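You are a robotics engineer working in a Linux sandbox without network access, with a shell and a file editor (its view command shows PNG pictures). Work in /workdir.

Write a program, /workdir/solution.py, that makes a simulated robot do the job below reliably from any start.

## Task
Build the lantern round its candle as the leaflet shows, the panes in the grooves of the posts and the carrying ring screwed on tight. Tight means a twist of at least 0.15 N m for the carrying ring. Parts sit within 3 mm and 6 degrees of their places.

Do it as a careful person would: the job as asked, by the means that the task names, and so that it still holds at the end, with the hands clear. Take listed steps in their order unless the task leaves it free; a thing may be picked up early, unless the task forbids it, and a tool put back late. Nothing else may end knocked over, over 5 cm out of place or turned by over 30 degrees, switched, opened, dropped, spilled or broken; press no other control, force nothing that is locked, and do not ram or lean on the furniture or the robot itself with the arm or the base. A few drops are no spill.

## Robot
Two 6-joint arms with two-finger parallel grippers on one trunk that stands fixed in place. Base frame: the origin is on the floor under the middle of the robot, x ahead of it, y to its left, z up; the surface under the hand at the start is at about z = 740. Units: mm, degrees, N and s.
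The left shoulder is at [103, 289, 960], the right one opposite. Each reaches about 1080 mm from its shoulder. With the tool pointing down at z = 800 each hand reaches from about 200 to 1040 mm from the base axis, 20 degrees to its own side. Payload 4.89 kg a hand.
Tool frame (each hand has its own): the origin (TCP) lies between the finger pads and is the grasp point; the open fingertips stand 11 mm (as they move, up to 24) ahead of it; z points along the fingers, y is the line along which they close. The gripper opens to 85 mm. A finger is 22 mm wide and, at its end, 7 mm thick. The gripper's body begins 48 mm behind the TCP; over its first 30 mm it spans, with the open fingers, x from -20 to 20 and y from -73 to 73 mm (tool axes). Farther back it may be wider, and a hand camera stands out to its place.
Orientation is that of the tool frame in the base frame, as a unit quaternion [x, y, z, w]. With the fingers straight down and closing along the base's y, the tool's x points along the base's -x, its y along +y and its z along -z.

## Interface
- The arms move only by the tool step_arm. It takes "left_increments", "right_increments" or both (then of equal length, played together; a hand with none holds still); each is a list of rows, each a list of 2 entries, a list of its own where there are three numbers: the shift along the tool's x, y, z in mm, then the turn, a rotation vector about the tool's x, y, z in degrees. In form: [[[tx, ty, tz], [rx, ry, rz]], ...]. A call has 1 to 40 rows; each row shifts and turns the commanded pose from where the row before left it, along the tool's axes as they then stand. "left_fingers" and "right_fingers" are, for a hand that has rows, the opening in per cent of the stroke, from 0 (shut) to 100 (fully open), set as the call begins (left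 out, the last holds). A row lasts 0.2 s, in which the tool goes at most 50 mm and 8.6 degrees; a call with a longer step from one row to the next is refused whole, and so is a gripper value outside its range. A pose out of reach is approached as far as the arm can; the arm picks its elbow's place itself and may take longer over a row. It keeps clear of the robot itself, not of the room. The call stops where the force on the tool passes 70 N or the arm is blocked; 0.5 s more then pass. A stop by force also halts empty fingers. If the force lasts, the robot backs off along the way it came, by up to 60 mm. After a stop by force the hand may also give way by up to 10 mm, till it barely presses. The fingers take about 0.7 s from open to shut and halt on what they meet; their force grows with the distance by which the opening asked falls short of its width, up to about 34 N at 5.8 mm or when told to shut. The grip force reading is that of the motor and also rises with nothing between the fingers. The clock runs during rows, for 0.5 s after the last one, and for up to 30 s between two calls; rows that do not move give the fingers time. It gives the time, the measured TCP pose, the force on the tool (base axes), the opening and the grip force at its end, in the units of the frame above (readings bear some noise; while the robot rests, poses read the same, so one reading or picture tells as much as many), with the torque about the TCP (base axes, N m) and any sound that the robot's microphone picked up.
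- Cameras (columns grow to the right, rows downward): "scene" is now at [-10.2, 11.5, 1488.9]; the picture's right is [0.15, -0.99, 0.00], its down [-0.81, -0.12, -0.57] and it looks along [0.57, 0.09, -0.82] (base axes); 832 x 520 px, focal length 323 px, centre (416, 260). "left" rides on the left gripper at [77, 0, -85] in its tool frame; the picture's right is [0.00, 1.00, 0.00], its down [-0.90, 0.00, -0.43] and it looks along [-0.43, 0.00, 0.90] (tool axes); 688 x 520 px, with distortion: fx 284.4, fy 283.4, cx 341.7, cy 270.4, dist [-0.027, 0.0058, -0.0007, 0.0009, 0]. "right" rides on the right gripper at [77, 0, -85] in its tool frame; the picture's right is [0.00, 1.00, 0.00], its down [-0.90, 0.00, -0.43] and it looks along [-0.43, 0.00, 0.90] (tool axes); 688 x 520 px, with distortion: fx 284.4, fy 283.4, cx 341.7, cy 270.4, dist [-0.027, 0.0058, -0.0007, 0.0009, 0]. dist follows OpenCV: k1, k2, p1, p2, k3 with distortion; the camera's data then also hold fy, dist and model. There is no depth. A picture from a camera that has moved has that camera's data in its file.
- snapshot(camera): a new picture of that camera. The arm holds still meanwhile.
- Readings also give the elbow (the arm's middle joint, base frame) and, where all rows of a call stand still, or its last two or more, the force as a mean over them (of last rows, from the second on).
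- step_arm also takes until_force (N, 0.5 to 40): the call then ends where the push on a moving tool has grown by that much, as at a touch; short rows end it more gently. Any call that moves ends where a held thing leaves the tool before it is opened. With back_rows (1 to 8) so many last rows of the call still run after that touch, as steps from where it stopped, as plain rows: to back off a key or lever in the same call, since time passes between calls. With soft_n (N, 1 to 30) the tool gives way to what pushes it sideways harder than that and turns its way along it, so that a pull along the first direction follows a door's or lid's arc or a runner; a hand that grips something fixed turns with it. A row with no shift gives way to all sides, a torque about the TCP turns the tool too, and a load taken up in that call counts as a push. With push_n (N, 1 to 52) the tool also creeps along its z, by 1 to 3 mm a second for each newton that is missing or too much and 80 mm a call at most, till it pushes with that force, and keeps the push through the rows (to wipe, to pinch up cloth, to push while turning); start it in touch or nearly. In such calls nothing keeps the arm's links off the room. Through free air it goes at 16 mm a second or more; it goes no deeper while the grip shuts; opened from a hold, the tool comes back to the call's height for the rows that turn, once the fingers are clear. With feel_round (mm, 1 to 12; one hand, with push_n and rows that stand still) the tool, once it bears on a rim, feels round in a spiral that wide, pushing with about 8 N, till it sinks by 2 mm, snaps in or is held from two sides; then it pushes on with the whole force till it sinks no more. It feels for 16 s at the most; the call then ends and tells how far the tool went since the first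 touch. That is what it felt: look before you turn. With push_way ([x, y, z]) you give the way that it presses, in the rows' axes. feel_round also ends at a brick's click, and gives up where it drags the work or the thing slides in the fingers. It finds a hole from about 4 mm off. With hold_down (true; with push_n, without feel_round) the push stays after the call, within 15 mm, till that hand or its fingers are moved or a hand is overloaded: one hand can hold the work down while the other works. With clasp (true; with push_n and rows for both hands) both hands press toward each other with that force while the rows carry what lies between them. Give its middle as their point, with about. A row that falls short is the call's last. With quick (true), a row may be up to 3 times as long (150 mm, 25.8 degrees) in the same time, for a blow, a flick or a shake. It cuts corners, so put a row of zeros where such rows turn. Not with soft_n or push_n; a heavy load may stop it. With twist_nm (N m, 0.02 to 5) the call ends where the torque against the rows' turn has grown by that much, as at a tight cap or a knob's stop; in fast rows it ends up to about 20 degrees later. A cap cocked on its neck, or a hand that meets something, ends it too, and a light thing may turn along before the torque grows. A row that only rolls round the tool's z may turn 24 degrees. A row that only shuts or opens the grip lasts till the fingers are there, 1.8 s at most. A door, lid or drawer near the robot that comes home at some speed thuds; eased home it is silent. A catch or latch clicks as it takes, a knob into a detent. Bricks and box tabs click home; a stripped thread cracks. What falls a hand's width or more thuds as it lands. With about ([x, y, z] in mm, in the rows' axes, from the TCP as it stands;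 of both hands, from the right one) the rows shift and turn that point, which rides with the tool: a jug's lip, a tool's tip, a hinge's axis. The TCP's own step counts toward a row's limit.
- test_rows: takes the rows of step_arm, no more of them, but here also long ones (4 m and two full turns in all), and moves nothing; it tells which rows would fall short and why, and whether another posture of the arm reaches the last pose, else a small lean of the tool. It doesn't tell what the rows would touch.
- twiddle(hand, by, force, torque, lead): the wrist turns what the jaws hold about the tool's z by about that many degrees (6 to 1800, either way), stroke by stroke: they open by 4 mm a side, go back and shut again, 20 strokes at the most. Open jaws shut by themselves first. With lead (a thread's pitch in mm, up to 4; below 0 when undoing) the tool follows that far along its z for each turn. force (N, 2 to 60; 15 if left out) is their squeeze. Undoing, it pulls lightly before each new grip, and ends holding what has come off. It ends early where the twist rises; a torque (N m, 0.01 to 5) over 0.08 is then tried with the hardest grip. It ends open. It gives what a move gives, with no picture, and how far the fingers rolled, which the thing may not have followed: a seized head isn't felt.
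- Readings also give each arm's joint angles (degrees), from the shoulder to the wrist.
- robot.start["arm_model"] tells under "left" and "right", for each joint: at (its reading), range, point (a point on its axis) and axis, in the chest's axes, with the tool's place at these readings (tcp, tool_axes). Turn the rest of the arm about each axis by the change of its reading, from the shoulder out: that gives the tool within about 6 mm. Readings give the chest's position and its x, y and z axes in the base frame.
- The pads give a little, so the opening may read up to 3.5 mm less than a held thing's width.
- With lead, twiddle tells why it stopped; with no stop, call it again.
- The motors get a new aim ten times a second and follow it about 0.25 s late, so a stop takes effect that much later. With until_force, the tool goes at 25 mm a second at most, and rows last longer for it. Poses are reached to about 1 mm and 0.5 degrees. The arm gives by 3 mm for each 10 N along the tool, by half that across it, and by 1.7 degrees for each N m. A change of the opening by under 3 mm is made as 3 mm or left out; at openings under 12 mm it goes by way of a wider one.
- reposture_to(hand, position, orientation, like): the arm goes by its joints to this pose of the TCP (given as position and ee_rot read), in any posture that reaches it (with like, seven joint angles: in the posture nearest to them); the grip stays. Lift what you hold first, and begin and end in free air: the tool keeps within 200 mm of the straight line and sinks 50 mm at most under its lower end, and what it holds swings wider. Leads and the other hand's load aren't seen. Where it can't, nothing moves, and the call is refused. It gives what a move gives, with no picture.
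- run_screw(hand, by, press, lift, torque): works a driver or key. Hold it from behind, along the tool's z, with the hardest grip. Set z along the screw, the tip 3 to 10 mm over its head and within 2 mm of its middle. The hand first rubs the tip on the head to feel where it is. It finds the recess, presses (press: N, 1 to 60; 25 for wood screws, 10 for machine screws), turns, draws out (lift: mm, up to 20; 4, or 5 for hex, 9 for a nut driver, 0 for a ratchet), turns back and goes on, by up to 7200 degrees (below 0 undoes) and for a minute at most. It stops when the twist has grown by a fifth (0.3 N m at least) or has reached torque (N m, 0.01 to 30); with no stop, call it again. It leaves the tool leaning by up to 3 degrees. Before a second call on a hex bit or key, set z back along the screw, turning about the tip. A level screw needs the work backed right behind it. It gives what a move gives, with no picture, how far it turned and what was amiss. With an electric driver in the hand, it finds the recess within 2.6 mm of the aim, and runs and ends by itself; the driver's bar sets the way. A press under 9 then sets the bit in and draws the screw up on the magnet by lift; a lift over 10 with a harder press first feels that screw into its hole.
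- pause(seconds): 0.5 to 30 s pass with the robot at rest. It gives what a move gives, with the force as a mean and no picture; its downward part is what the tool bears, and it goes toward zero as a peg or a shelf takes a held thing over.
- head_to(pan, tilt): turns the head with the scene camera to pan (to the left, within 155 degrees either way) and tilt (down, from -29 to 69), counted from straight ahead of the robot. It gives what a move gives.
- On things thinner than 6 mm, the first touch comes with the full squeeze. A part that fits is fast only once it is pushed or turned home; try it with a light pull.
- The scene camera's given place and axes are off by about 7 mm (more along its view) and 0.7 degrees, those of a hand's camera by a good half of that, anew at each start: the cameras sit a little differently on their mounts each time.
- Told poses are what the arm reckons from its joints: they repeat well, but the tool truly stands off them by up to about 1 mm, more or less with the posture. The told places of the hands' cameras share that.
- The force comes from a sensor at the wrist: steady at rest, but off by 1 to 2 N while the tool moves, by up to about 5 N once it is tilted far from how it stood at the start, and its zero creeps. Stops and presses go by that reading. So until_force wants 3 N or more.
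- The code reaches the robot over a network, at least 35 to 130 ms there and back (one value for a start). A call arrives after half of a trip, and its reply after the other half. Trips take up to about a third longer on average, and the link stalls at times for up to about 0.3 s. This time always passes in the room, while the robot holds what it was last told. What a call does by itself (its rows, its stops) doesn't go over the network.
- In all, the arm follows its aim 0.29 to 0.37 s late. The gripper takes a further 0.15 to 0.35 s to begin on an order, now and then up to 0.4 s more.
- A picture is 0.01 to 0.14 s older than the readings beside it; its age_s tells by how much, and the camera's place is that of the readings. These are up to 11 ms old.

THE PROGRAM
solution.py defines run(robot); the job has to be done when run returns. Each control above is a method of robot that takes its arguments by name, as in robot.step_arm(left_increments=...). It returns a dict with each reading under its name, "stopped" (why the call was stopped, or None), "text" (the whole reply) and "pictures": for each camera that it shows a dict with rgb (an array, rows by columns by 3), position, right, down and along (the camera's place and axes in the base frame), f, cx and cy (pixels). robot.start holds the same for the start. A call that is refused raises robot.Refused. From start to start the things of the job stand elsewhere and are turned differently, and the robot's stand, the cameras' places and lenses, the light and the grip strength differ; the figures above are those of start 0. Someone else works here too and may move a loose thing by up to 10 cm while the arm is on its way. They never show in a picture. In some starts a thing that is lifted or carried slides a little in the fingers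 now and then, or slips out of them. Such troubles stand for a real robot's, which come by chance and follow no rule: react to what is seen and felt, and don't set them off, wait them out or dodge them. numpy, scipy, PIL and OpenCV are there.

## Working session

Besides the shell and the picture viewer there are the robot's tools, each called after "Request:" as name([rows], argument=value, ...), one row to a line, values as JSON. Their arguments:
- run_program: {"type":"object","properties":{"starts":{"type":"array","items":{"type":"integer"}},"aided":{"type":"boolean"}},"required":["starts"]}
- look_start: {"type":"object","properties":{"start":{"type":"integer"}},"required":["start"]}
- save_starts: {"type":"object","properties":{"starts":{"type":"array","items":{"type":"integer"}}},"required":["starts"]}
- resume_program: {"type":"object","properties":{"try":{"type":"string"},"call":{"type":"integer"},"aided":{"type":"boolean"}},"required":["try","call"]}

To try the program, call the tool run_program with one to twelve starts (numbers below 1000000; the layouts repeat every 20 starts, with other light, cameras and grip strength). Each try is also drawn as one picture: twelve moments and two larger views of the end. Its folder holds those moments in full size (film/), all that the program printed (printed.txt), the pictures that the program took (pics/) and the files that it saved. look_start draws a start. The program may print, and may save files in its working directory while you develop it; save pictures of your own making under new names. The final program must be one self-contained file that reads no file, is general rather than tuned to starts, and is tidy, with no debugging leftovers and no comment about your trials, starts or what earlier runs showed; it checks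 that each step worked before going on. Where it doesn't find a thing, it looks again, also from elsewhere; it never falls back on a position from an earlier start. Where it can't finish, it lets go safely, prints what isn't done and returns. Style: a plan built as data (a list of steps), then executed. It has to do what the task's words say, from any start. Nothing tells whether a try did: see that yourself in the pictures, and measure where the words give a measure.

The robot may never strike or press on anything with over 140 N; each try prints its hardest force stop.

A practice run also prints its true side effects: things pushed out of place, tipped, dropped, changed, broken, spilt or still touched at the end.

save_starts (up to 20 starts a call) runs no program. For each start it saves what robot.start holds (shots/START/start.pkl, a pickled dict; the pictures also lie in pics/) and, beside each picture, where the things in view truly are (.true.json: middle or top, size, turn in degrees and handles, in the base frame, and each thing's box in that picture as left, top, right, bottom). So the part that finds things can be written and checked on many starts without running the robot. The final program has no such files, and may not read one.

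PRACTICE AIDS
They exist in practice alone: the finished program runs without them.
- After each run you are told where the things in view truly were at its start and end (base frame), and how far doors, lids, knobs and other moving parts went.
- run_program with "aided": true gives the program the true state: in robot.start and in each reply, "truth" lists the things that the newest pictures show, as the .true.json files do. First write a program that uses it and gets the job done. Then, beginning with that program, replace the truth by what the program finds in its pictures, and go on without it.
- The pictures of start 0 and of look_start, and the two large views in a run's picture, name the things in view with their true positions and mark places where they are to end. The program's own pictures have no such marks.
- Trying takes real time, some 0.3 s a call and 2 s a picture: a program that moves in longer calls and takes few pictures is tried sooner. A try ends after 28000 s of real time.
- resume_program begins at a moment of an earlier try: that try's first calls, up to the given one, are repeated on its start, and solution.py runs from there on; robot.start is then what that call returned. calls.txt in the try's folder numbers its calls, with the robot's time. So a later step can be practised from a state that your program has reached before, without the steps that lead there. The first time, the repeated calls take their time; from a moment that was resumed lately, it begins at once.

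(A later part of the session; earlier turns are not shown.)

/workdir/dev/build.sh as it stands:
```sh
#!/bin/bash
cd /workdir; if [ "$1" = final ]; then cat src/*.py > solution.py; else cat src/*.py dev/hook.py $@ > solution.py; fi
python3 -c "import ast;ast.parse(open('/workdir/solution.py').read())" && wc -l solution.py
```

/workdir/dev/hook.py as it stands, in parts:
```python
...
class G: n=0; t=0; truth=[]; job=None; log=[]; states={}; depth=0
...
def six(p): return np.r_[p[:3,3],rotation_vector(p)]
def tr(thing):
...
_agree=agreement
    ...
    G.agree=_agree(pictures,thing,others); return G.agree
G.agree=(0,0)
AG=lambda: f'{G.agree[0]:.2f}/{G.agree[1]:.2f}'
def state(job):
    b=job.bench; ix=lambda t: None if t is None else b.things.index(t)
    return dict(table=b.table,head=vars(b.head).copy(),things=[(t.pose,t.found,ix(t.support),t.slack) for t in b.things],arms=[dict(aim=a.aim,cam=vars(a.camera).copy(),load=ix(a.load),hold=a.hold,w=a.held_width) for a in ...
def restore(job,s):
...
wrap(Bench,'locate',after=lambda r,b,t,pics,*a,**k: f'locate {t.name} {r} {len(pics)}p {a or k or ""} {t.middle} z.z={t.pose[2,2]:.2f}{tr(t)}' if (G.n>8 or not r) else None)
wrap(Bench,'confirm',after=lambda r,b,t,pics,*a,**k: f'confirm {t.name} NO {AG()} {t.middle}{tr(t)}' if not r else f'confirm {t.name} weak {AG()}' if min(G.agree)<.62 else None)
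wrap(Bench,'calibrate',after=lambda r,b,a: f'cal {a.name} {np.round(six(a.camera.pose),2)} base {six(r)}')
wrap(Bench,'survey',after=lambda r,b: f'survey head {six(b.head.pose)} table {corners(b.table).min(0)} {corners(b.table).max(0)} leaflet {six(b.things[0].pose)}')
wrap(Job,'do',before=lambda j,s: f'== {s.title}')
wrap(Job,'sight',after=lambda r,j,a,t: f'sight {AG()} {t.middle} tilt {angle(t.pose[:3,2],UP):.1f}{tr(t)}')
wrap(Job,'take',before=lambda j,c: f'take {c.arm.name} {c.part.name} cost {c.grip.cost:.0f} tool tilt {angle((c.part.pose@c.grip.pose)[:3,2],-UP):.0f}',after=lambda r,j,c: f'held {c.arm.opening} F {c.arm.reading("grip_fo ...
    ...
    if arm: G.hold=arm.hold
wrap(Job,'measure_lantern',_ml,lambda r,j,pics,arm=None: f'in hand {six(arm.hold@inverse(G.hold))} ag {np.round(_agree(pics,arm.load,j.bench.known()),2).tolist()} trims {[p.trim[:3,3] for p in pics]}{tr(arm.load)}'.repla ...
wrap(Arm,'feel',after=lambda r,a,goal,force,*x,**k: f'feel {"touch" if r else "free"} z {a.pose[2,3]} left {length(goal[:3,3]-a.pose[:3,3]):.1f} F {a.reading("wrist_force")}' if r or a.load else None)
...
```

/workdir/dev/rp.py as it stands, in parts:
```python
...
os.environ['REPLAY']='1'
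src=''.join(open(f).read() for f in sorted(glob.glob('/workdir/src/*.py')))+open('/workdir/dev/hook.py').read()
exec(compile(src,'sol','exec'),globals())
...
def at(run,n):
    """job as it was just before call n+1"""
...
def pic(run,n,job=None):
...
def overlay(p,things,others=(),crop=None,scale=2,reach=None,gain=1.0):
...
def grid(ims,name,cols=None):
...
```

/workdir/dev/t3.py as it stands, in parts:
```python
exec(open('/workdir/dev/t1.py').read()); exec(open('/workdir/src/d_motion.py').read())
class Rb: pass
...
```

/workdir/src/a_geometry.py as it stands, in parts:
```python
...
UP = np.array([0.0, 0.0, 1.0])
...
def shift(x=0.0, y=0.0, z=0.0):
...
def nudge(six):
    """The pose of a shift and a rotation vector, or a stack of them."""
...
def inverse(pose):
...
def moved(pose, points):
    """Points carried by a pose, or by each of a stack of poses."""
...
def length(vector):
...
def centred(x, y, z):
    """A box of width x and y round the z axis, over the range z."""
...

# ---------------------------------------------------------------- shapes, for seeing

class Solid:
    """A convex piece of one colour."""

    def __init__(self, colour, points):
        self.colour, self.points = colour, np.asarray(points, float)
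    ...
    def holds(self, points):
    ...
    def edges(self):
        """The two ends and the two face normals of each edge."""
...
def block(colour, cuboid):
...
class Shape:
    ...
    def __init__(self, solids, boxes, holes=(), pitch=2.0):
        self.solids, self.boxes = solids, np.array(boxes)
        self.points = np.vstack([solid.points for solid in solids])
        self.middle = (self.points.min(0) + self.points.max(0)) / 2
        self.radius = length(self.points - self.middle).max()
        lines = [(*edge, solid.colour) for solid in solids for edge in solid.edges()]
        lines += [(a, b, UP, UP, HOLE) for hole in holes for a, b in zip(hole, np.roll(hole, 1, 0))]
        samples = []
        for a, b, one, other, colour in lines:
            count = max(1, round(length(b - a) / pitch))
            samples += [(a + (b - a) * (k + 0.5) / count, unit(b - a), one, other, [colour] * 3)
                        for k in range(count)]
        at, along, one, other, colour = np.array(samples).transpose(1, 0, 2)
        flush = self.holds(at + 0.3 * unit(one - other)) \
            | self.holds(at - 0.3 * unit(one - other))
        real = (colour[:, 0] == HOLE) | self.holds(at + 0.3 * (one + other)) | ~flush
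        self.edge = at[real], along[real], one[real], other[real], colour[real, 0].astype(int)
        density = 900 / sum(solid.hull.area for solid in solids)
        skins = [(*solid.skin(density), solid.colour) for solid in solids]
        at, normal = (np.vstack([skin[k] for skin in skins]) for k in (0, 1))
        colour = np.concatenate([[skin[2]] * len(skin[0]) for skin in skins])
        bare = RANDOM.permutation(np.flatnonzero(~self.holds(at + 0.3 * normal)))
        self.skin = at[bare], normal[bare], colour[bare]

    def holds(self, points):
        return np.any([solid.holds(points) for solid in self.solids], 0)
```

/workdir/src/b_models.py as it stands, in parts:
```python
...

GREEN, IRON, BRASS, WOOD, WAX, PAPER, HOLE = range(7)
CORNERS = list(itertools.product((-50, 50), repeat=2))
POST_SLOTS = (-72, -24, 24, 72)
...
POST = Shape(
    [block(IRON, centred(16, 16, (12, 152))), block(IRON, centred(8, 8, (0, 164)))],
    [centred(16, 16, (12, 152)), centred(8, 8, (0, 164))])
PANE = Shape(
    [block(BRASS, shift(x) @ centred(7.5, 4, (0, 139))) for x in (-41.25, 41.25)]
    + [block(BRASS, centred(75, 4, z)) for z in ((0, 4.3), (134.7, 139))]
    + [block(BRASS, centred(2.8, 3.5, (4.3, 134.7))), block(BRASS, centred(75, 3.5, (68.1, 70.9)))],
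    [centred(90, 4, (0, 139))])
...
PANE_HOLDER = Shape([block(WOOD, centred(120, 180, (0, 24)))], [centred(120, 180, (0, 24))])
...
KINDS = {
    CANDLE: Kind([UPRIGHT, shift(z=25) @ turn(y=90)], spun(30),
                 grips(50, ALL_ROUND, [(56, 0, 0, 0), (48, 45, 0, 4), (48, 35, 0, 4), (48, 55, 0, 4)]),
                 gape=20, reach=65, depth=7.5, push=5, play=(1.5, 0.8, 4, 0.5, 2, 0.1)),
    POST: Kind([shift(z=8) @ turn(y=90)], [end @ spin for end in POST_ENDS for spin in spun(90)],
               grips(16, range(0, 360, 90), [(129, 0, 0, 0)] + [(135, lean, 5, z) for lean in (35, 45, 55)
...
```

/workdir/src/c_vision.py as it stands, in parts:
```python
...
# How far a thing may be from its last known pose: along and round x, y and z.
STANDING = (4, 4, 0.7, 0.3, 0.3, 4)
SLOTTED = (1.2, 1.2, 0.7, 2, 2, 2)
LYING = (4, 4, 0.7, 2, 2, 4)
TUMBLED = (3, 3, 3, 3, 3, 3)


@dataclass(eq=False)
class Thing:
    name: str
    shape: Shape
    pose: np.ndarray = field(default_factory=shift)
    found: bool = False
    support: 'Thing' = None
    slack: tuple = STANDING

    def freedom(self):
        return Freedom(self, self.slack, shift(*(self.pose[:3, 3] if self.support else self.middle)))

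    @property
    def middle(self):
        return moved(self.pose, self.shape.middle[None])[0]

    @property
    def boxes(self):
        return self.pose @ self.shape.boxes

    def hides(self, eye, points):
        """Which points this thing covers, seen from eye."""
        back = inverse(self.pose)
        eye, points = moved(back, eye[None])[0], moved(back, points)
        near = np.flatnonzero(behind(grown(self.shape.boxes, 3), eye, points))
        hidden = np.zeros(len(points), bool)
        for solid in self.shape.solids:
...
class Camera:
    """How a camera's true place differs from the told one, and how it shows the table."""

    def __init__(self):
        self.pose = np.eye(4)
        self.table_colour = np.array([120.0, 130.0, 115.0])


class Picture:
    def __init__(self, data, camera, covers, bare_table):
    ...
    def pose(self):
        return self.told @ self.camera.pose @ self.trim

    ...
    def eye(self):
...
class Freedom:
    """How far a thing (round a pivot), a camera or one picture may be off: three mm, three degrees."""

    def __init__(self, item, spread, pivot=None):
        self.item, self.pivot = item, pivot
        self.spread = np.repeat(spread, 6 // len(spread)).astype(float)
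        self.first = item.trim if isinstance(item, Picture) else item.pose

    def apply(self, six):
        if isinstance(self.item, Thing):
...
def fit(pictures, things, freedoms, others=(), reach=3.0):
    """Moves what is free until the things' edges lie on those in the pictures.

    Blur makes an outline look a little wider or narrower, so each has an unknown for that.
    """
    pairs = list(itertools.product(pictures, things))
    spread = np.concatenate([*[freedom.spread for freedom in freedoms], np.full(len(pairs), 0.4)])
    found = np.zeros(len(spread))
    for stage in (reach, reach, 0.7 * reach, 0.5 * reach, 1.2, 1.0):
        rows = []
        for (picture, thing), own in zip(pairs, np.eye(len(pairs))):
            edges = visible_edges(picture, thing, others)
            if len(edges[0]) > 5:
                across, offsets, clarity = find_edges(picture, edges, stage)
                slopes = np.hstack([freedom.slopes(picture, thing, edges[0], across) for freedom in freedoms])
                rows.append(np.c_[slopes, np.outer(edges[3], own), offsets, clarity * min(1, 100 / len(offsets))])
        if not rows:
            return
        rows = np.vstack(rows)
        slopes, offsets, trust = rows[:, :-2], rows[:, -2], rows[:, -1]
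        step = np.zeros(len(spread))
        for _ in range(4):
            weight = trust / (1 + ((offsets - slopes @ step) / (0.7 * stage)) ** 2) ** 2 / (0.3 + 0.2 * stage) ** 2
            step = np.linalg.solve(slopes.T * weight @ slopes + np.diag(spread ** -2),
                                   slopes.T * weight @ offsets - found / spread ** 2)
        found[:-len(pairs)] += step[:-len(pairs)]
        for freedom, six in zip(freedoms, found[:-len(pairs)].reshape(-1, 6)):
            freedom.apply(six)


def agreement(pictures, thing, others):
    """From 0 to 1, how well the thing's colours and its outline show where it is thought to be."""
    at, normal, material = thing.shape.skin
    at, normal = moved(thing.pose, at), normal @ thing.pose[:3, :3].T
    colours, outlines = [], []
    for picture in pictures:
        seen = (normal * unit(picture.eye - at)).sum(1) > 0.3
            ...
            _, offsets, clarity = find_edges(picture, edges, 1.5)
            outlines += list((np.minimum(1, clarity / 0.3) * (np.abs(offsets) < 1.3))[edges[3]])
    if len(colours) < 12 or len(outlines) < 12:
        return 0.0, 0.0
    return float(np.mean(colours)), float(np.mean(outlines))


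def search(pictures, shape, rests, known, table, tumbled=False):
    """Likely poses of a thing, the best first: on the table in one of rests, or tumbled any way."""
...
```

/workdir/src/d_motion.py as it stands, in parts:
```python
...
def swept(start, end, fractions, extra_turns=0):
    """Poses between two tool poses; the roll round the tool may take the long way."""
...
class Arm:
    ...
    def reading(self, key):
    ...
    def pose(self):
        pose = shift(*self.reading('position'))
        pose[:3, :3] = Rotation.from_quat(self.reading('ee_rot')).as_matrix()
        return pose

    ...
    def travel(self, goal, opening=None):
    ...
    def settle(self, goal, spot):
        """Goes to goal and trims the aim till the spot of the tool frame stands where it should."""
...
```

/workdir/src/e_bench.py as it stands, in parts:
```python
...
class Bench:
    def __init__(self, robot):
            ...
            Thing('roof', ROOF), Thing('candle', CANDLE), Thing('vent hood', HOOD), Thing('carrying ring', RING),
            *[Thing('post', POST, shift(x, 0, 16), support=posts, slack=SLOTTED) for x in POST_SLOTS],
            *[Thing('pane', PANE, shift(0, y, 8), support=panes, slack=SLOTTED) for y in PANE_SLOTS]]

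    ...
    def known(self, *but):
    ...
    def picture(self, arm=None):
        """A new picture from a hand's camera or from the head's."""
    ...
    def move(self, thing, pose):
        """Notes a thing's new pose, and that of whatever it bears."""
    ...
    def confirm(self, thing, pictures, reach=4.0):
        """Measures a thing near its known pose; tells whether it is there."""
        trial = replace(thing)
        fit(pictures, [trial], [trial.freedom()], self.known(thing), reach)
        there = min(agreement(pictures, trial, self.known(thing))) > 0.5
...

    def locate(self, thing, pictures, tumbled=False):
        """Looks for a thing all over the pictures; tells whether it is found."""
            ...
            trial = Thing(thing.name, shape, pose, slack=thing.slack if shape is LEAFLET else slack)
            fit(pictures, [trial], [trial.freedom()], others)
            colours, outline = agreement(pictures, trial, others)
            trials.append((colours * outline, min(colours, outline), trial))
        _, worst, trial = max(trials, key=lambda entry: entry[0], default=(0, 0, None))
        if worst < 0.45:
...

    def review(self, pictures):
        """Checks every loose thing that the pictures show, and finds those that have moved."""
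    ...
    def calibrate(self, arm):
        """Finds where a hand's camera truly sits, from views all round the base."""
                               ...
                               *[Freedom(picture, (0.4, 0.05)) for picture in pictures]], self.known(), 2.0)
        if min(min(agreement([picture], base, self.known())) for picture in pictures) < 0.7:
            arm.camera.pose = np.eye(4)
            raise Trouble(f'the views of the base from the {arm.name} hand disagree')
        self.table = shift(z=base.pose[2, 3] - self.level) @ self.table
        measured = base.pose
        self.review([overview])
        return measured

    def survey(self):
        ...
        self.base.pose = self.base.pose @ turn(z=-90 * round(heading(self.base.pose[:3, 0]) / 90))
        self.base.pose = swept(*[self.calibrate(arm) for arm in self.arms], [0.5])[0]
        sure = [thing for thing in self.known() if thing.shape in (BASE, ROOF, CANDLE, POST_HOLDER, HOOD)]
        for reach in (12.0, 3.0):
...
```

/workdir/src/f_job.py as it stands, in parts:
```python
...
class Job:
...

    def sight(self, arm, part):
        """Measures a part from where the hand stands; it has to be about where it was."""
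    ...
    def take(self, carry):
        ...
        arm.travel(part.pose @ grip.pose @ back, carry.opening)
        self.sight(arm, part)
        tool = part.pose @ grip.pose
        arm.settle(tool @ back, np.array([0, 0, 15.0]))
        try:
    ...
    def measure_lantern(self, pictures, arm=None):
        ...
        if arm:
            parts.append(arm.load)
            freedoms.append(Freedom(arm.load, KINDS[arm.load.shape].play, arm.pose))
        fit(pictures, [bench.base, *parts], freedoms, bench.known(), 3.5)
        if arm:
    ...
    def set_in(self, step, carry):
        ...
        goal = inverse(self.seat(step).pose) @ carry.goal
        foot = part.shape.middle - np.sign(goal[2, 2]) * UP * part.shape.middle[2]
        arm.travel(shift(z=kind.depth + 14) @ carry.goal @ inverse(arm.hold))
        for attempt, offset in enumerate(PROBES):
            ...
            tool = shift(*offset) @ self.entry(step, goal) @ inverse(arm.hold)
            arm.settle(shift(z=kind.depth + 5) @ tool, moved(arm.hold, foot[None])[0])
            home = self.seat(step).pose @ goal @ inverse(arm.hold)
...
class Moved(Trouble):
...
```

```bash
cd /workdir; cat > dev/r1.py <<'EOF'
exec(open('/workdir/dev/rp.py').read())
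ims=[]
for run,n in (('018_start1',113),('018_start1',130),('018_start2',114)):
    j=at(run,n-1); b=j.bench; p=b.picture(b.arms[0])
    ts=[t for t in b.things if t.shape in (PANE,PANE_HOLDER) and t not in j.placed.values()]
    crop=(200,60,520,400)
    ims.append(overlay(p,ts,b.known(),crop=crop,scale=1.5,gain=1.3))
for run,n in (('018_start1',6),('018_start2',6),('018_start2',21)):
    j=at(run,34); b=j.bench; p=pic(run,n); p.camera=b.arms[n>10].camera
    ts=[t for t in b.things if t.shape in (PANE,PANE_HOLDER) and t not in j.placed.values()]
    ims.append(overlay(p,ts,b.known(),scale=2,gain=1.3))
grid(ims,'a',3)
EOF
python3 dev/r1.py; grep -h "cal \|holder" runs/018*/printed.txt | cut -c1-150
```

```text
[  6    20] confirm post holder NO 0.88/0.21 [393.9 274.5 753.7] true [393.0, 279.0, 754.0] tilt 0 d=[ 0.9 -4.5 -0.3]
[  6    20] confirm pane holder NO 0.39/0.52 [551.  271.7 752. ] true [550.0, 278.0, 752.0] tilt 0 d=[ 1.  -6.3  0. ]
[ 18    47] confirm pane holder NO 0.44/0.82 [545.8 283.3 752.2] true [550.0, 278.0, 752.0] tilt 0 d=[-4.2  5.3  0.2]
[ 18    47] locate pane holder True 1p  [550.8 281.1 751.7] z.z=1.00 true [550.0, 278.0, 752.0] tilt 0 d=[ 0.8  3.1 -0.3]
[ 18    47] cal left [ 1.4 -1.5  3.3 -0.7 -0.4 -0. ] base [540.8  50.1 739.7   0.1   0.1   0. ]
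[ 21    60] confirm post holder NO 0.61/0.28 [386.8 282.3 754.9] true [393.0, 279.0, 754.0] tilt 0 d=[-6.2  3.3  0.9]
[ 21    60] locate post holder True 1p  [397.7 276.9 753.6] z.z=1.00 true [393.0, 279.0, 754.0] tilt 0 d=[ 4.7 -2.1 -0.4]
[ 21    60] confirm pane holder NO 0.49/0.81 [550.8 281.1 751.7] true [550.0, 278.0, 752.0] tilt 0 d=[ 0.8  3.1 -0.3]
[ 21    60] locate pane holder True 1p  [554.9 275.5 751.7] z.z=1.00 true [550.0, 278.0, 752.0] tilt 0 d=[ 4.9 -2.5 -0.3]
[ 33    87] confirm pane holder NO 0.49/0.83 [554.9 275.5 751.7] true [550.0, 278.0, 752.0] tilt 0 d=[ 4.9 -2.5 -0.3]
[ 33    87] locate pane holder True 1p  [551.2 280.3 753.9] z.z=1.00 true [550.0, 278.0, 752.0] tilt 0 d=[1.2 2.3 1.9]
[ 33    87] cal right [ 2.4 -3.  -4.9 -0.   0.1  0.1] base [540.5  50.4 741.8   0.2   0.1  -0. ]
[113   257] confirm pane holder NO 0.71/0.49 [551.2 280.3 753.9] true [550.0, 278.0, 752.0] tilt 0 d=[1.2 2.3 1.9]
[  6    20] confirm pane holder NO 0.40/0.66 [560.1 234.1 752. ] true [563.0, 237.0, 752.0] tilt 0 d=[-2.9 -2.9  0. ]
[ 18    46] confirm pane holder NO 0.44/0.65 [561.6 236.7 751.8] true [563.0, 237.0, 752.0] tilt 0 d=[-1.4 -0.3 -0.2]
[ 18    46] locate pane holder True 1p  [564.1 238.1 752.3] z.z=1.00 true [563.0, 237.0, 752.0] tilt 0 d=[1.1 1.1 0.3]
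[ 18    46] cal left [ 4.6  2.5  1.1 -0.1  0.1  0.5] base [490.6   0.6 740.3   0.    0.2  -0.1]
[ 21    59] confirm post holder NO 0.85/0.46 [370.7 231.5 753.7] true [370.0, 230.0, 754.0] tilt 0 d=[ 0.7  1.5 -0.3]
[ 21    59] locate post holder True 1p  [364.6 237.2 754.3] z.z=1.00 true [370.0, 230.0, 754.0] tilt 0 d=[-5.4  7.2  0.3]
[ 21    59] confirm pane holder NO 0.42/0.75 [564.1 238.1 752.3] true [563.0, 237.0, 752.0] tilt 0 d=[1.1 1.1 0.3]
[ 21    59] locate pane holder True 1p  [557.6 242.3 752. ] z.z=1.00 true [563.0, 237.0, 752.0] tilt 0 d=[-5.4  5.3 -0. ]
[ 33    86] confirm pane holder NO 0.42/0.70 [557.6 242.3 752. ] true [563.0, 237.0, 752.0] tilt 0 d=[-5.4  5.3 -0. ]
[ 33    86] locate pane holder True 1p  [565.9 242.8 754. ] z.z=1.00 true [563.0, 237.0, 752.0] tilt 0 d=[2.9 5.8 2. ]
[ 33    86] cal right [-4.8  3.2 -1.3 -0.6 -0.  -0.3] base [489.7   0.1 742.    0.    0.1  -0.1]
```

View /workdir/tmp/a.png

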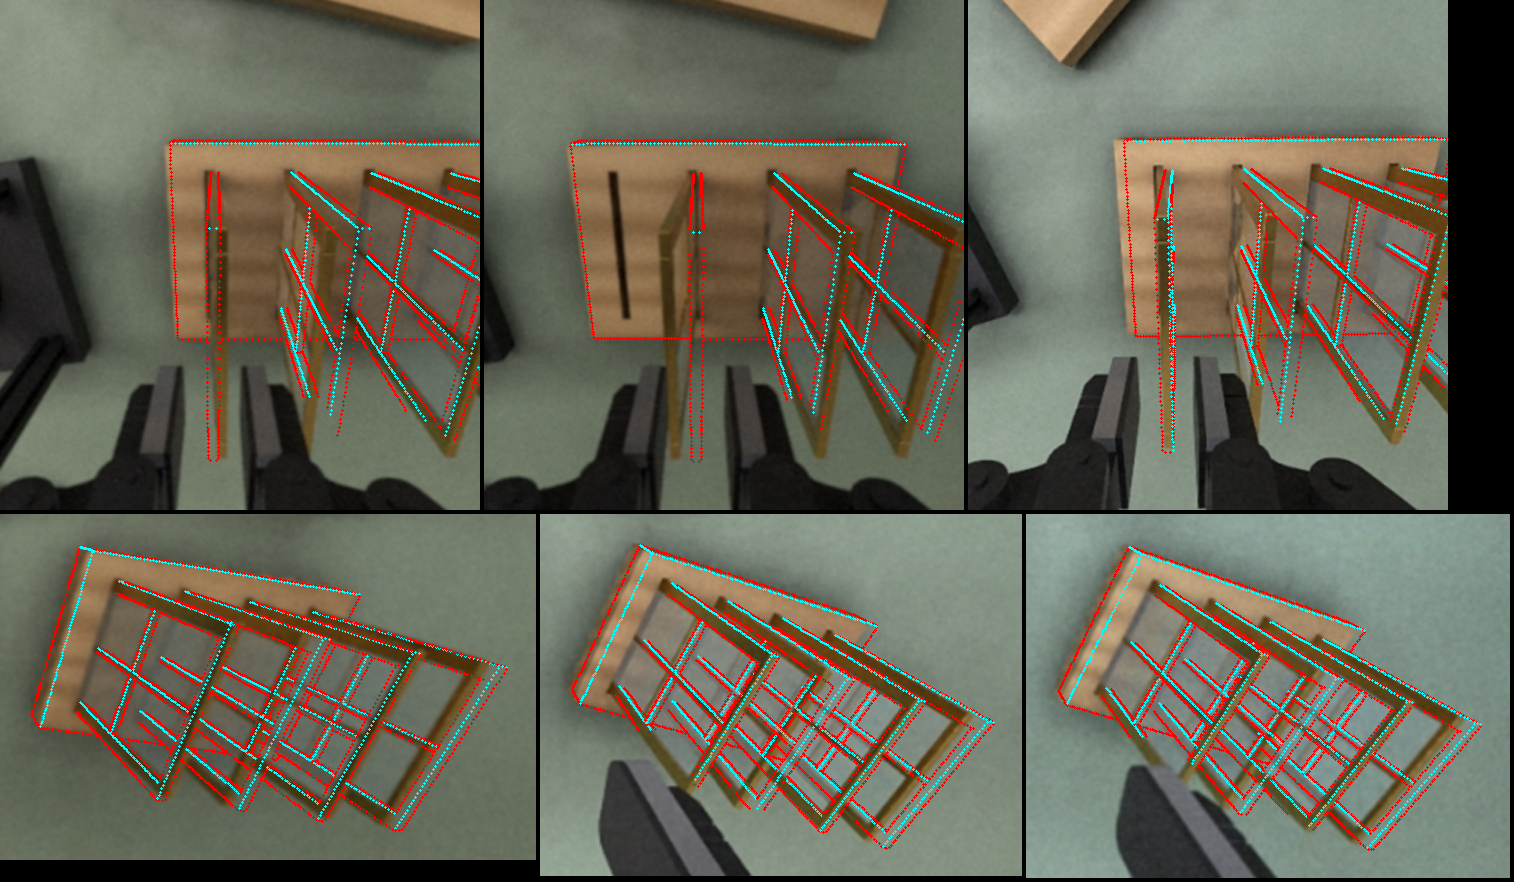

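```bash
cd /workdir; python3 - <<'EOF'
p='src/b_models.py'; s=open(p).read()
s=s.replace("GREEN, IRON, BRASS, WOOD, WAX, PAPER, HOLE = range(7)\n","")
s=s.replace("""    + [block(BRASS, centred(2.8, 3.5, (4.3, 134.7))), block(BRASS, centred(75, 3.5, (68.1, 70.9)))],""",
"""    + [block(BRASS, centred(2.8, 3.5, (4.3, 134.7))), block(BRASS, centred(75, 3.5, (68.1, 70.9))),
       block(GLASS, centred(76, 1, (4, 135)))],""")
open(p,'w').write(s)
p='src/a_geometry.py'; s=open(p).read()
s=s.replace("""# ---------------------------------------------------------------- shapes, for seeing

""","""# ---------------------------------------------------------------- shapes, for seeing

GREEN, IRON, BRASS, WOOD, WAX, PAPER, HOLE, GLASS = range(8)


""")
s=s.replace("""        self.radius = length(self.points - self.middle).max()
        lines =""","""        self.radius = length(self.points - self.middle).max()
        solids = [solid for solid in solids if solid.colour != GLASS]
        lines =""")
s=s.replace("return np.any([solid.holds(points) for solid in self.solids], 0)","return np.any([solid.holds(points) for solid in self.solids if solid.colour != GLASS], 0)")
open(p,'w').write(s)
p='src/c_vision.py'; s=open(p).read()
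s=s.replace("""    def __init__(self, item, spread, pivot=None):
        self.item, self.pivot = item, pivot
""","""    def __init__(self, item, spread, pivot=None, guess=np.zeros(6)):
        self.item, self.pivot, self.guess = item, pivot, guess
""")
s=s.replace("""    found = np.zeros(len(spread))
    for stage in (reach, reach, 0.7 * reach, 0.5 * reach, 1.2, 1.0):
        rows = []
""","""    found = np.concatenate([*[freedom.guess for freedom in freedoms], np.zeros(len(pairs))])
    for stage in (reach, reach, 0.7 * reach, 0.5 * reach, 1.2, 1.0):
        rows = []
""")
s=s.replace("""        self.first = item.trim if isinstance(item, Picture) else item.pose
""","""        self.first = item.trim if isinstance(item, Picture) else item.pose
        self.apply(guess)
""")
s=s.replace('''    def freedom(self):
        return Freedom(self, self.slack, shift(*(self.pose[:3, 3] if self.support else self.middle)))

''','''    @property
    def pivot(self):
        """The point that it tilts round: its foot where it stands in something, else its middle."""
        ends = moved(self.pose, self.shape.middle * np.array([[1, 1, 0], [1, 1, 2]]))
        return shift(*(ends[ends[:, 2].argmin()] if self.support else self.middle))

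''')
s=s.replace('''def search(''','''def measure(pictures, thing, others, slack=None, pivot=None, reach=4.0):
    """The thing's best fit near its known pose, from several guesses, and how well that agrees."""
    slack = np.array(thing.slack if slack is None else slack, float)
    pivot = thing.pivot if pivot is None else pivot
    points = moved(inverse(pivot) @ thing.pose, thing.shape.points)
    telling = length(moved(nudge(np.diag(slack)), points) - points).max(1) > 2.5
    guesses = [np.zeros(6)] + [size * six for size in (1.2, -1.2, 2.4, -2.4) for six in np.diag(slack)[telling]]
    best, best_marks = thing.pose, (0.0, 0.0)
    for guess in guesses:
        trial = replace(thing)
        fit(pictures, [trial], [Freedom(trial, slack, pivot, guess)], others, reach)
        marks = agreement(pictures, trial, others)
        if np.prod(marks) > np.prod(best_marks) + 0.02:
            best, best_marks = trial.pose, marks
        if min(best_marks) > 0.78:
            break
    return best, min(best_marks)


def search(''')
open(p,'w').write(s)
p='src/e_bench.py'; s=open(p).read()
a=s.index("        trial = replace(thing)\n        fit(pictures, [trial], [trial.freedom()], self.known(thing), reach)"); b=s.index("    def locate(")
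s=s[:a]+'''        pose, mark = measure(pictures, thing, self.known(thing), reach=reach)
        if mark > 0.5 and thing.support:
            thing.pose = pose
        elif mark > 0.5:
            self.move(thing, pose)
        return mark > 0.5

'''+s[b:]
s=s.replace("fit(pictures, [trial], [trial.freedom()], others)","fit(pictures, [trial], [Freedom(trial, trial.slack, trial.pivot)], others)")
open(p,'w').write(s)
p='dev/hook.py'; s=open(p).read()
s=s.replace("G.agree=(0,0)\n","""G.agree=(0,0)
_measure=measure
def measure(pictures,thing,others,*a,**k):
    r=_measure(pictures,thing,others,*a,**k); G.agree=_agree(pictures,replace(thing,pose=r[0]),others); return r
""")
open(p,'w').write(s)
EOF
cat > dev/r1.py <<'EOF'
exec(open('/workdir/dev/rp.py').read())
ims=[]
for run,n in (('018_start1',113),('018_start1',130),('018_start2',114)):
    j=at(run,n-1); b=j.bench; p=b.picture(b.arms[0])
    ts=[t for t in b.things if t.shape in (PANE_HOLDER,PANE) and t not in j.placed.values()]
    for t in ts:
        t0=time.time(); r=b.confirm(t,[p]); print(t.name,r,AG(),six(t.pose),tr(t),round(time.time()-t0,2))
    crop=(200,60,520,400)
    ims.append(overlay(p,ts,b.known(),crop=crop,scale=1.5,gain=1.3))
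for run,n in (('018_start1',6),('018_start2',6),('018_start2',21)):
    j=at(run,34); b=j.bench; p=pic(run,n); p.camera=b.arms[n>10].camera
    ts=[t for t in b.things if t.shape in (PANE,PANE_HOLDER) and t not in j.placed.values()]
    for t in ts[:1]:
        t0=time.time(); r=b.confirm(t,[p]); print(t.name,r,AG(),six(t.pose),tr(t),round(time.time()-t0,2))
    ims.append(overlay(p,ts,b.known(),scale=2,gain=1.3))
grid(ims,'a',3)
EOF
python3 dev/r1.py | grep -v confirm
```

```text
pane holder True 0.90/0.54 [550.3 277.7 741.8   0.   -0.1  -7.8]  true [550.0, 278.0, 752.0] tilt 0 d=[ 0.3 -0.3  1.8] 1.57
pane True 0.71/0.59 [541.1 211.9 749.8  -2.3  -0.9  -6.2]  true [541.0, 215.0, 818.0] tilt 3 d=[-0.8 -0.3  1.2] 1.46
pane True 0.69/0.86 [547.9 257.1 749.7   2.9  -0.6  -7.5]  true [546.0, 253.0, 818.0] tilt 3 d=[0.9 0.6 1.1] 1.37
pane True 0.88/0.84 [553.  300.  748.9  -2.3   0.2  -7.6]  true [553.0, 302.0, 818.0] tilt 3 d=[0.4 0.8 0.4] 0.52
pane True 0.99/0.86 [559.3 343.3 748.9   2.4  -0.3  -7.8]  true [559.0, 340.0, 818.0] tilt 3 d=[-0.3  0.3  0.4] 0.21
pane holder True 0.84/0.63 [550.5 278.2 741.5  -0.1  -0.   -7.6]  true [550.0, 278.0, 752.0] tilt 0 d=[0.5 0.2 1.5] 1.38
pane True 0.86/0.87 [547.9 256.6 749.6   2.5  -0.4  -7.5]  true [547.0, 253.0, 818.0] tilt 3 d=[0.2 0.6 1.1] 0.3
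pane True 0.78/0.92 [553.2 300.1 749.1  -2.5   0.1  -7.4]  true [553.0, 303.0, 818.0] tilt 3 d=[0.5 0.1 0.5] 1.4
pane True 0.86/0.86 [558.8 343.5 748.9   2.6  -0.2  -7.4]  true [559.0, 340.0, 818.0] tilt 3 d=[-0.5  0.4  0.4] 0.32
pane holder True 0.88/0.82 [563.1 237.4 741.6  -0.3  -0.1 162.8]  true [563.0, 237.0, 752.0] tilt 0 d=[0.1 0.4 1.6] 0.21
pane True 0.98/0.83 [582.6 300.7 748.7  -0.6  -3.3 162.8]  true [581.0, 297.0, 818.0] tilt 3 d=[0.7 1.  0.1] 0.34
pane True 0.92/0.86 [569.4 258.8 748.7   0.6   3.6 163. ]  true [570.0, 261.0, 818.0] tilt 3 d=[0.4 0.8 0.1] 0.65
pane True 0.57/0.85 [557.  217.4 749.4  -1.   -3.8 163.2]  true [556.0, 213.0, 818.0] tilt 3 d=[-0.2  1.4  0.8] 1.32
pane True 0.93/0.89 [543.2 173.2 749.7  -0.    4.6 163.1]  true [544.0, 177.0, 818.0] tilt 3 d=[-0.3  0.   1.1] 0.5
pane holder True 0.82/0.98 [550.  278.  742.5   0.1  -0.2  -7.8]  true [550.0, 278.0, 752.0] tilt 0 d=[-0.1 -0.   2.5] 0.15
pane holder True 0.74/0.68 [563.4 236.9 742.1  -0.2  -0.2 163. ]  true [563.0, 237.0, 752.0] tilt 0 d=[ 0.3 -0.2  2.1] 1.21
pane holder True 0.84/0.75 [565.9 246.  742.5  -0.6   0.2 163.1]  true [563.0, 237.0, 752.0] tilt 0 d=[2.8 9.  2.5] 1.5
```

View /workdir/tmp/a.png

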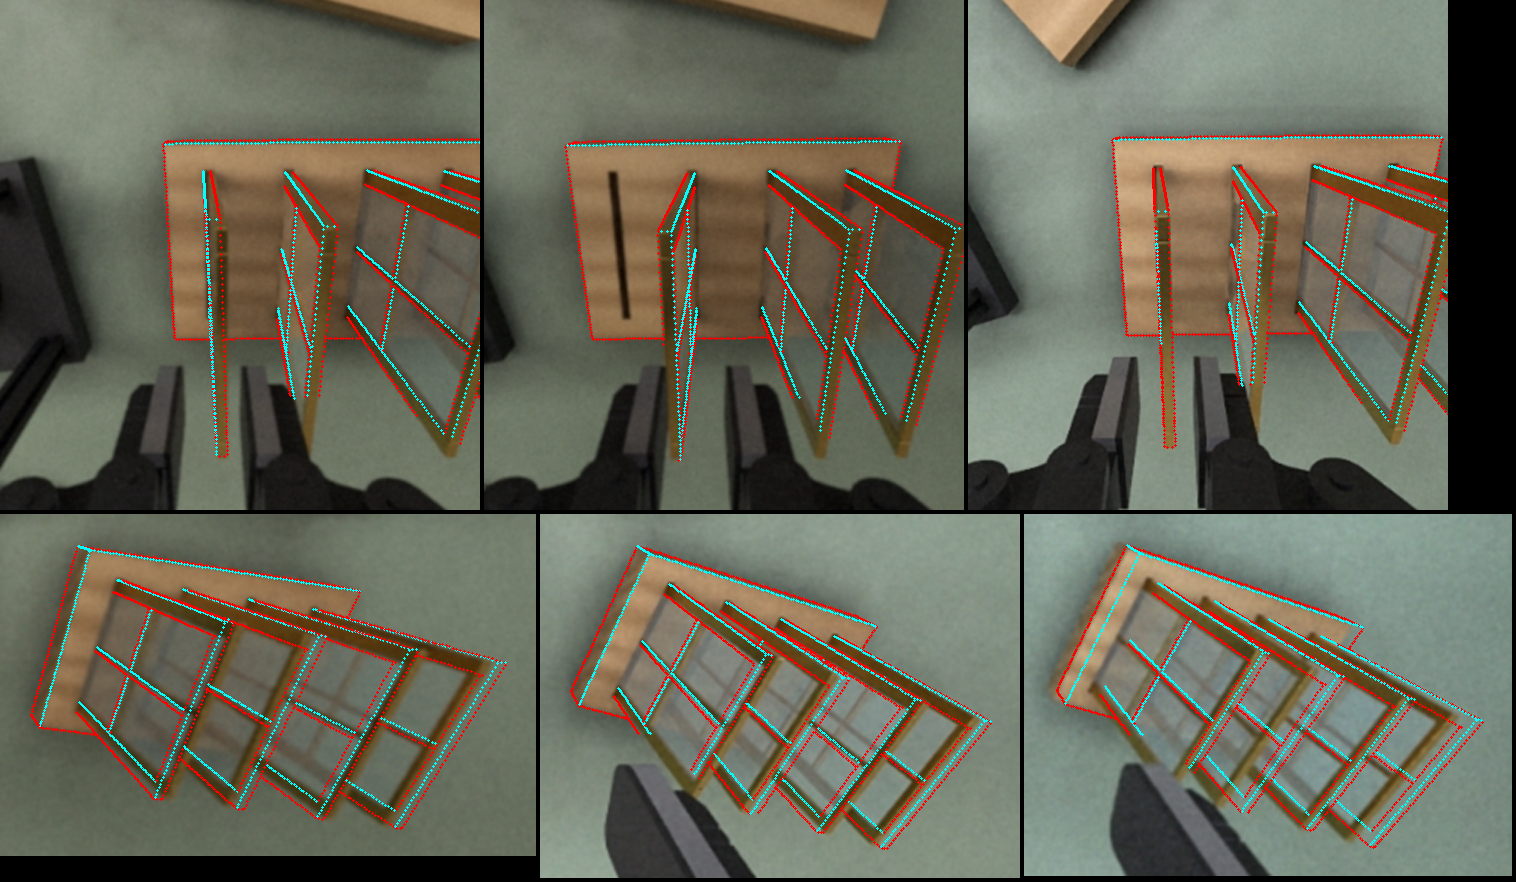

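```bash
cd /workdir; python3 - <<'EOF'
p='src/c_vision.py'; s=open(p).read()
s=s.replace("""STANDING = (4, 4, 0.7, 0.3, 0.3, 4)
SLOTTED = (1.2, 1.2, 0.7, 2, 2, 2)
LYING = (4, 4, 0.7, 2, 2, 4)
""","""STANDING = (4, 4, 0.3, 0.1, 0.1, 4)
LYING = (4, 4, 0.5, 2, 2, 4)
SLOTTED = {POST: (0.8, 0.8, 0.4, 1.2, 1.2, 2), PANE: (1, 0.7, 0.4, 2.1, 0.2, 0.5)}
""")
s=s.replace('''        ends = moved(self.pose, self.shape.middle * np.array([[1, 1, 0], [1, 1, 2]]))
        return shift(*(ends[ends[:, 2].argmin()] if self.support else self.middle))
''','''        return self.pose @ shift(*self.foot) if self.support else shift(*self.middle)

    @property
    def foot(self):
        """The lower end of its axis, in its own frame."""
        return self.shape.middle * (1, 1, 1 - np.sign(self.pose[2, 2]))
''')
s=s.replace('''    """How a camera's true place differs from the told one, and how it shows the table."""

    def __init__(self):
        self.pose = np.eye(4)
''','''    """How a camera's true place differs from the told one, and how it shows the table."""

    def __init__(self):
        self.pose = np.eye(4)       # on its mount
        self.offset = np.eye(4)     # of the whole arm that bears it
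''')
s=s.replace("return self.told @ self.camera.pose @ self.trim","return self.camera.offset @ self.told @ self.camera.pose @ self.trim")
# ranking
s=s.replace('''            outlines += list((np.minimum(1, clarity / 0.3) * (np.abs(offsets) < 1.3))[edges[3]])
    if len(colours) < 12 or len(outlines) < 12:
        return 0.0, 0.0
    return float(np.mean(colours)), float(np.mean(outlines))
''','''            outlines += list((clarity * (np.abs(offsets) < 1.3))[edges[3]])
    if len(colours) < 12 or len(outlines) < 12:
        return Marks(0.0, 0.0, 0.0)
    return Marks(np.mean(colours), np.minimum(1, np.divide(outlines, 0.3)).mean(), np.mean(outlines))
''')
s=s.replace('''def agreement(pictures, thing, others):
    """From 0 to 1, how well the thing's colours and its outline show where it is thought to be."""
''','''@dataclass
class Marks:
    """From 0 to 1: how a thing's colours show, how much of its outline does, and how clearly."""
    colours: float
    outline: float
    clarity: float

    @property
    def worst(self):
        return min(self.colours, self.outline)

    @property
    def merit(self):
        return self.colours * self.clarity


def agreement(pictures, thing, others):
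    """How well the pictures show a thing where it is thought to be."""
''')
s=s.replace('''    best, best_marks = thing.pose, (0.0, 0.0)
''','''    best, best_marks = thing.pose, Marks(0.0, 0.0, 0.0)
''')
s=s.replace('''        if np.prod(marks) > np.prod(best_marks) + 0.02:
            best, best_marks = trial.pose, marks
        if min(best_marks) > 0.78:
            break
    return best, min(best_marks)
''','''        if marks.merit > 1.05 * best_marks.merit:
            best, best_marks = trial.pose, marks
        if best_marks.worst > 0.78:
            break
    return best, best_marks.worst
''')
open(p,'w').write(s)

p='src/e_bench.py'; s=open(p).read()
s=s.replace("support=posts, slack=SLOTTED)","support=posts, slack=SLOTTED[POST])").replace("support=panes, slack=SLOTTED)","support=panes, slack=SLOTTED[PANE])")
s=s.replace('''            colours, outline = agreement(pictures, trial, others)
            trials.append((colours * outline, min(colours, outline), trial))
''','''            marks = agreement(pictures, trial, others)
            trials.append((marks.merit, marks.worst, trial))
''')
s=s.replace("if min(min(agreement([picture], base, self.known())) for picture in pictures) < 0.7:","if min(agreement([picture], base, self.known()).worst for picture in pictures) < 0.7:")
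s=s.replace('''        self.table = shift(z=base.pose[2, 3] - self.level) @ self.table
        measured = base.pose
        self.review([overview])
        return measured
''','''        return base.pose, overview
''')
s=s.replace('''        self.base.pose = swept(*[self.calibrate(arm) for arm in self.arms], [0.5])[0]
''','''        places, overviews = zip(*[self.calibrate(arm) for arm in self.arms])
        middle = swept(*places, [0.5])[0]
        for arm, place in zip(self.arms, places):
            arm.camera.offset = shift(*(middle - place)[:3, 3])
            arm.aim = arm.camera.offset @ arm.aim
        rise = shift(z=middle[2, 3] - self.level)
        self.table = rise @ self.table
        for thing in self.known():
            thing.pose = rise @ thing.pose
        self.review(overviews)
        self.base.pose = middle
''')
open(p,'w').write(s)

p='src/d_motion.py'; s=open(p).read()
s=s.replace('''        pose[:3, :3] = Rotation.from_quat(self.reading('ee_rot')).as_matrix()
        return pose''','''        pose[:3, :3] = Rotation.from_quat(self.reading('ee_rot')).as_matrix()
        return self.camera.offset @ pose''')
open(p,'w').write(s)

p='src/f_job.py'; s=open(p).read()
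a=s.index("    def sight("); b=s.index("        arm.settle(tool @ back")
s=s[:a]+'''    def sight(self, part, pictures):
        """Measures a part anew; it has to be about where it was."""
        bench, before = self.bench, part.middle
        if part.support:
            bench.confirm(part.support, pictures)
        if not bench.confirm(part, pictures) or length(part.middle - before) > 12:
            raise Moved(part)

    def take(self, carry):
        arm, part, grip, kind = carry.arm, carry.part, carry.grip, KINDS[carry.part.shape]
        back = shift(z=-kind.reach)
        near = part.pose @ grip.pose @ back
        arm.travel(shift(z=max(45, self.bench.level + 230 - near[2, 3])) @ near @ shift(y=25), carry.opening)
        above = self.bench.picture(arm)
        self.sight(part, [above])
        arm.travel(part.pose @ grip.pose @ back)
        self.sight(part, [above, self.bench.picture(arm)])
        tool = part.pose @ grip.pose
'''+s[b:]
s=s.replace("        self.sight(arm, part)\n","        self.sight(part, [bench.picture(arm)])\n")
s=s.replace("        foot = part.shape.middle - np.sign(goal[2, 2]) * UP * part.shape.middle[2]\n","")
s=s.replace("moved(arm.hold, foot[None])[0]","moved(arm.hold, part.foot[None])[0]")
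s=s.replace("        if arm:\n            parts.append(arm.load)\n","        if arm:\n            parts.append(arm.load)\n")
open(p,'w').write(s)

p='dev/hook.py'; s=open(p).read()
s=s.replace("G.agree=(0,0)\n","G.agree=Marks(0,0,0)\n")
s=s.replace("AG=lambda: f'{G.agree[0]:.2f}/{G.agree[1]:.2f}'","MK=lambda m: f'{m.colours:.2f}/{m.outline:.2f}/{m.clarity:.2f}'\nAG=lambda: MK(G.agree)")
s=s.replace("min(G.agree)<.62","G.agree.worst<.62").replace("base {six(r)}","base {six(r[0])}")
s=s.replace("lambda r,j,a,t: f'sight","lambda r,j,t,pics: f'sight")
s=s.replace("{np.round(_agree(pics,arm.load,j.bench.known()),2).tolist()}","{MK(_agree(pics,arm.load,j.bench.known()))}")
s=s.replace(" trims {[p.trim[:3,3] for p in pics]}","")
open(p,'w').write(s)
EOF
dev/build.sh
```

```text
1621 solution.py
```

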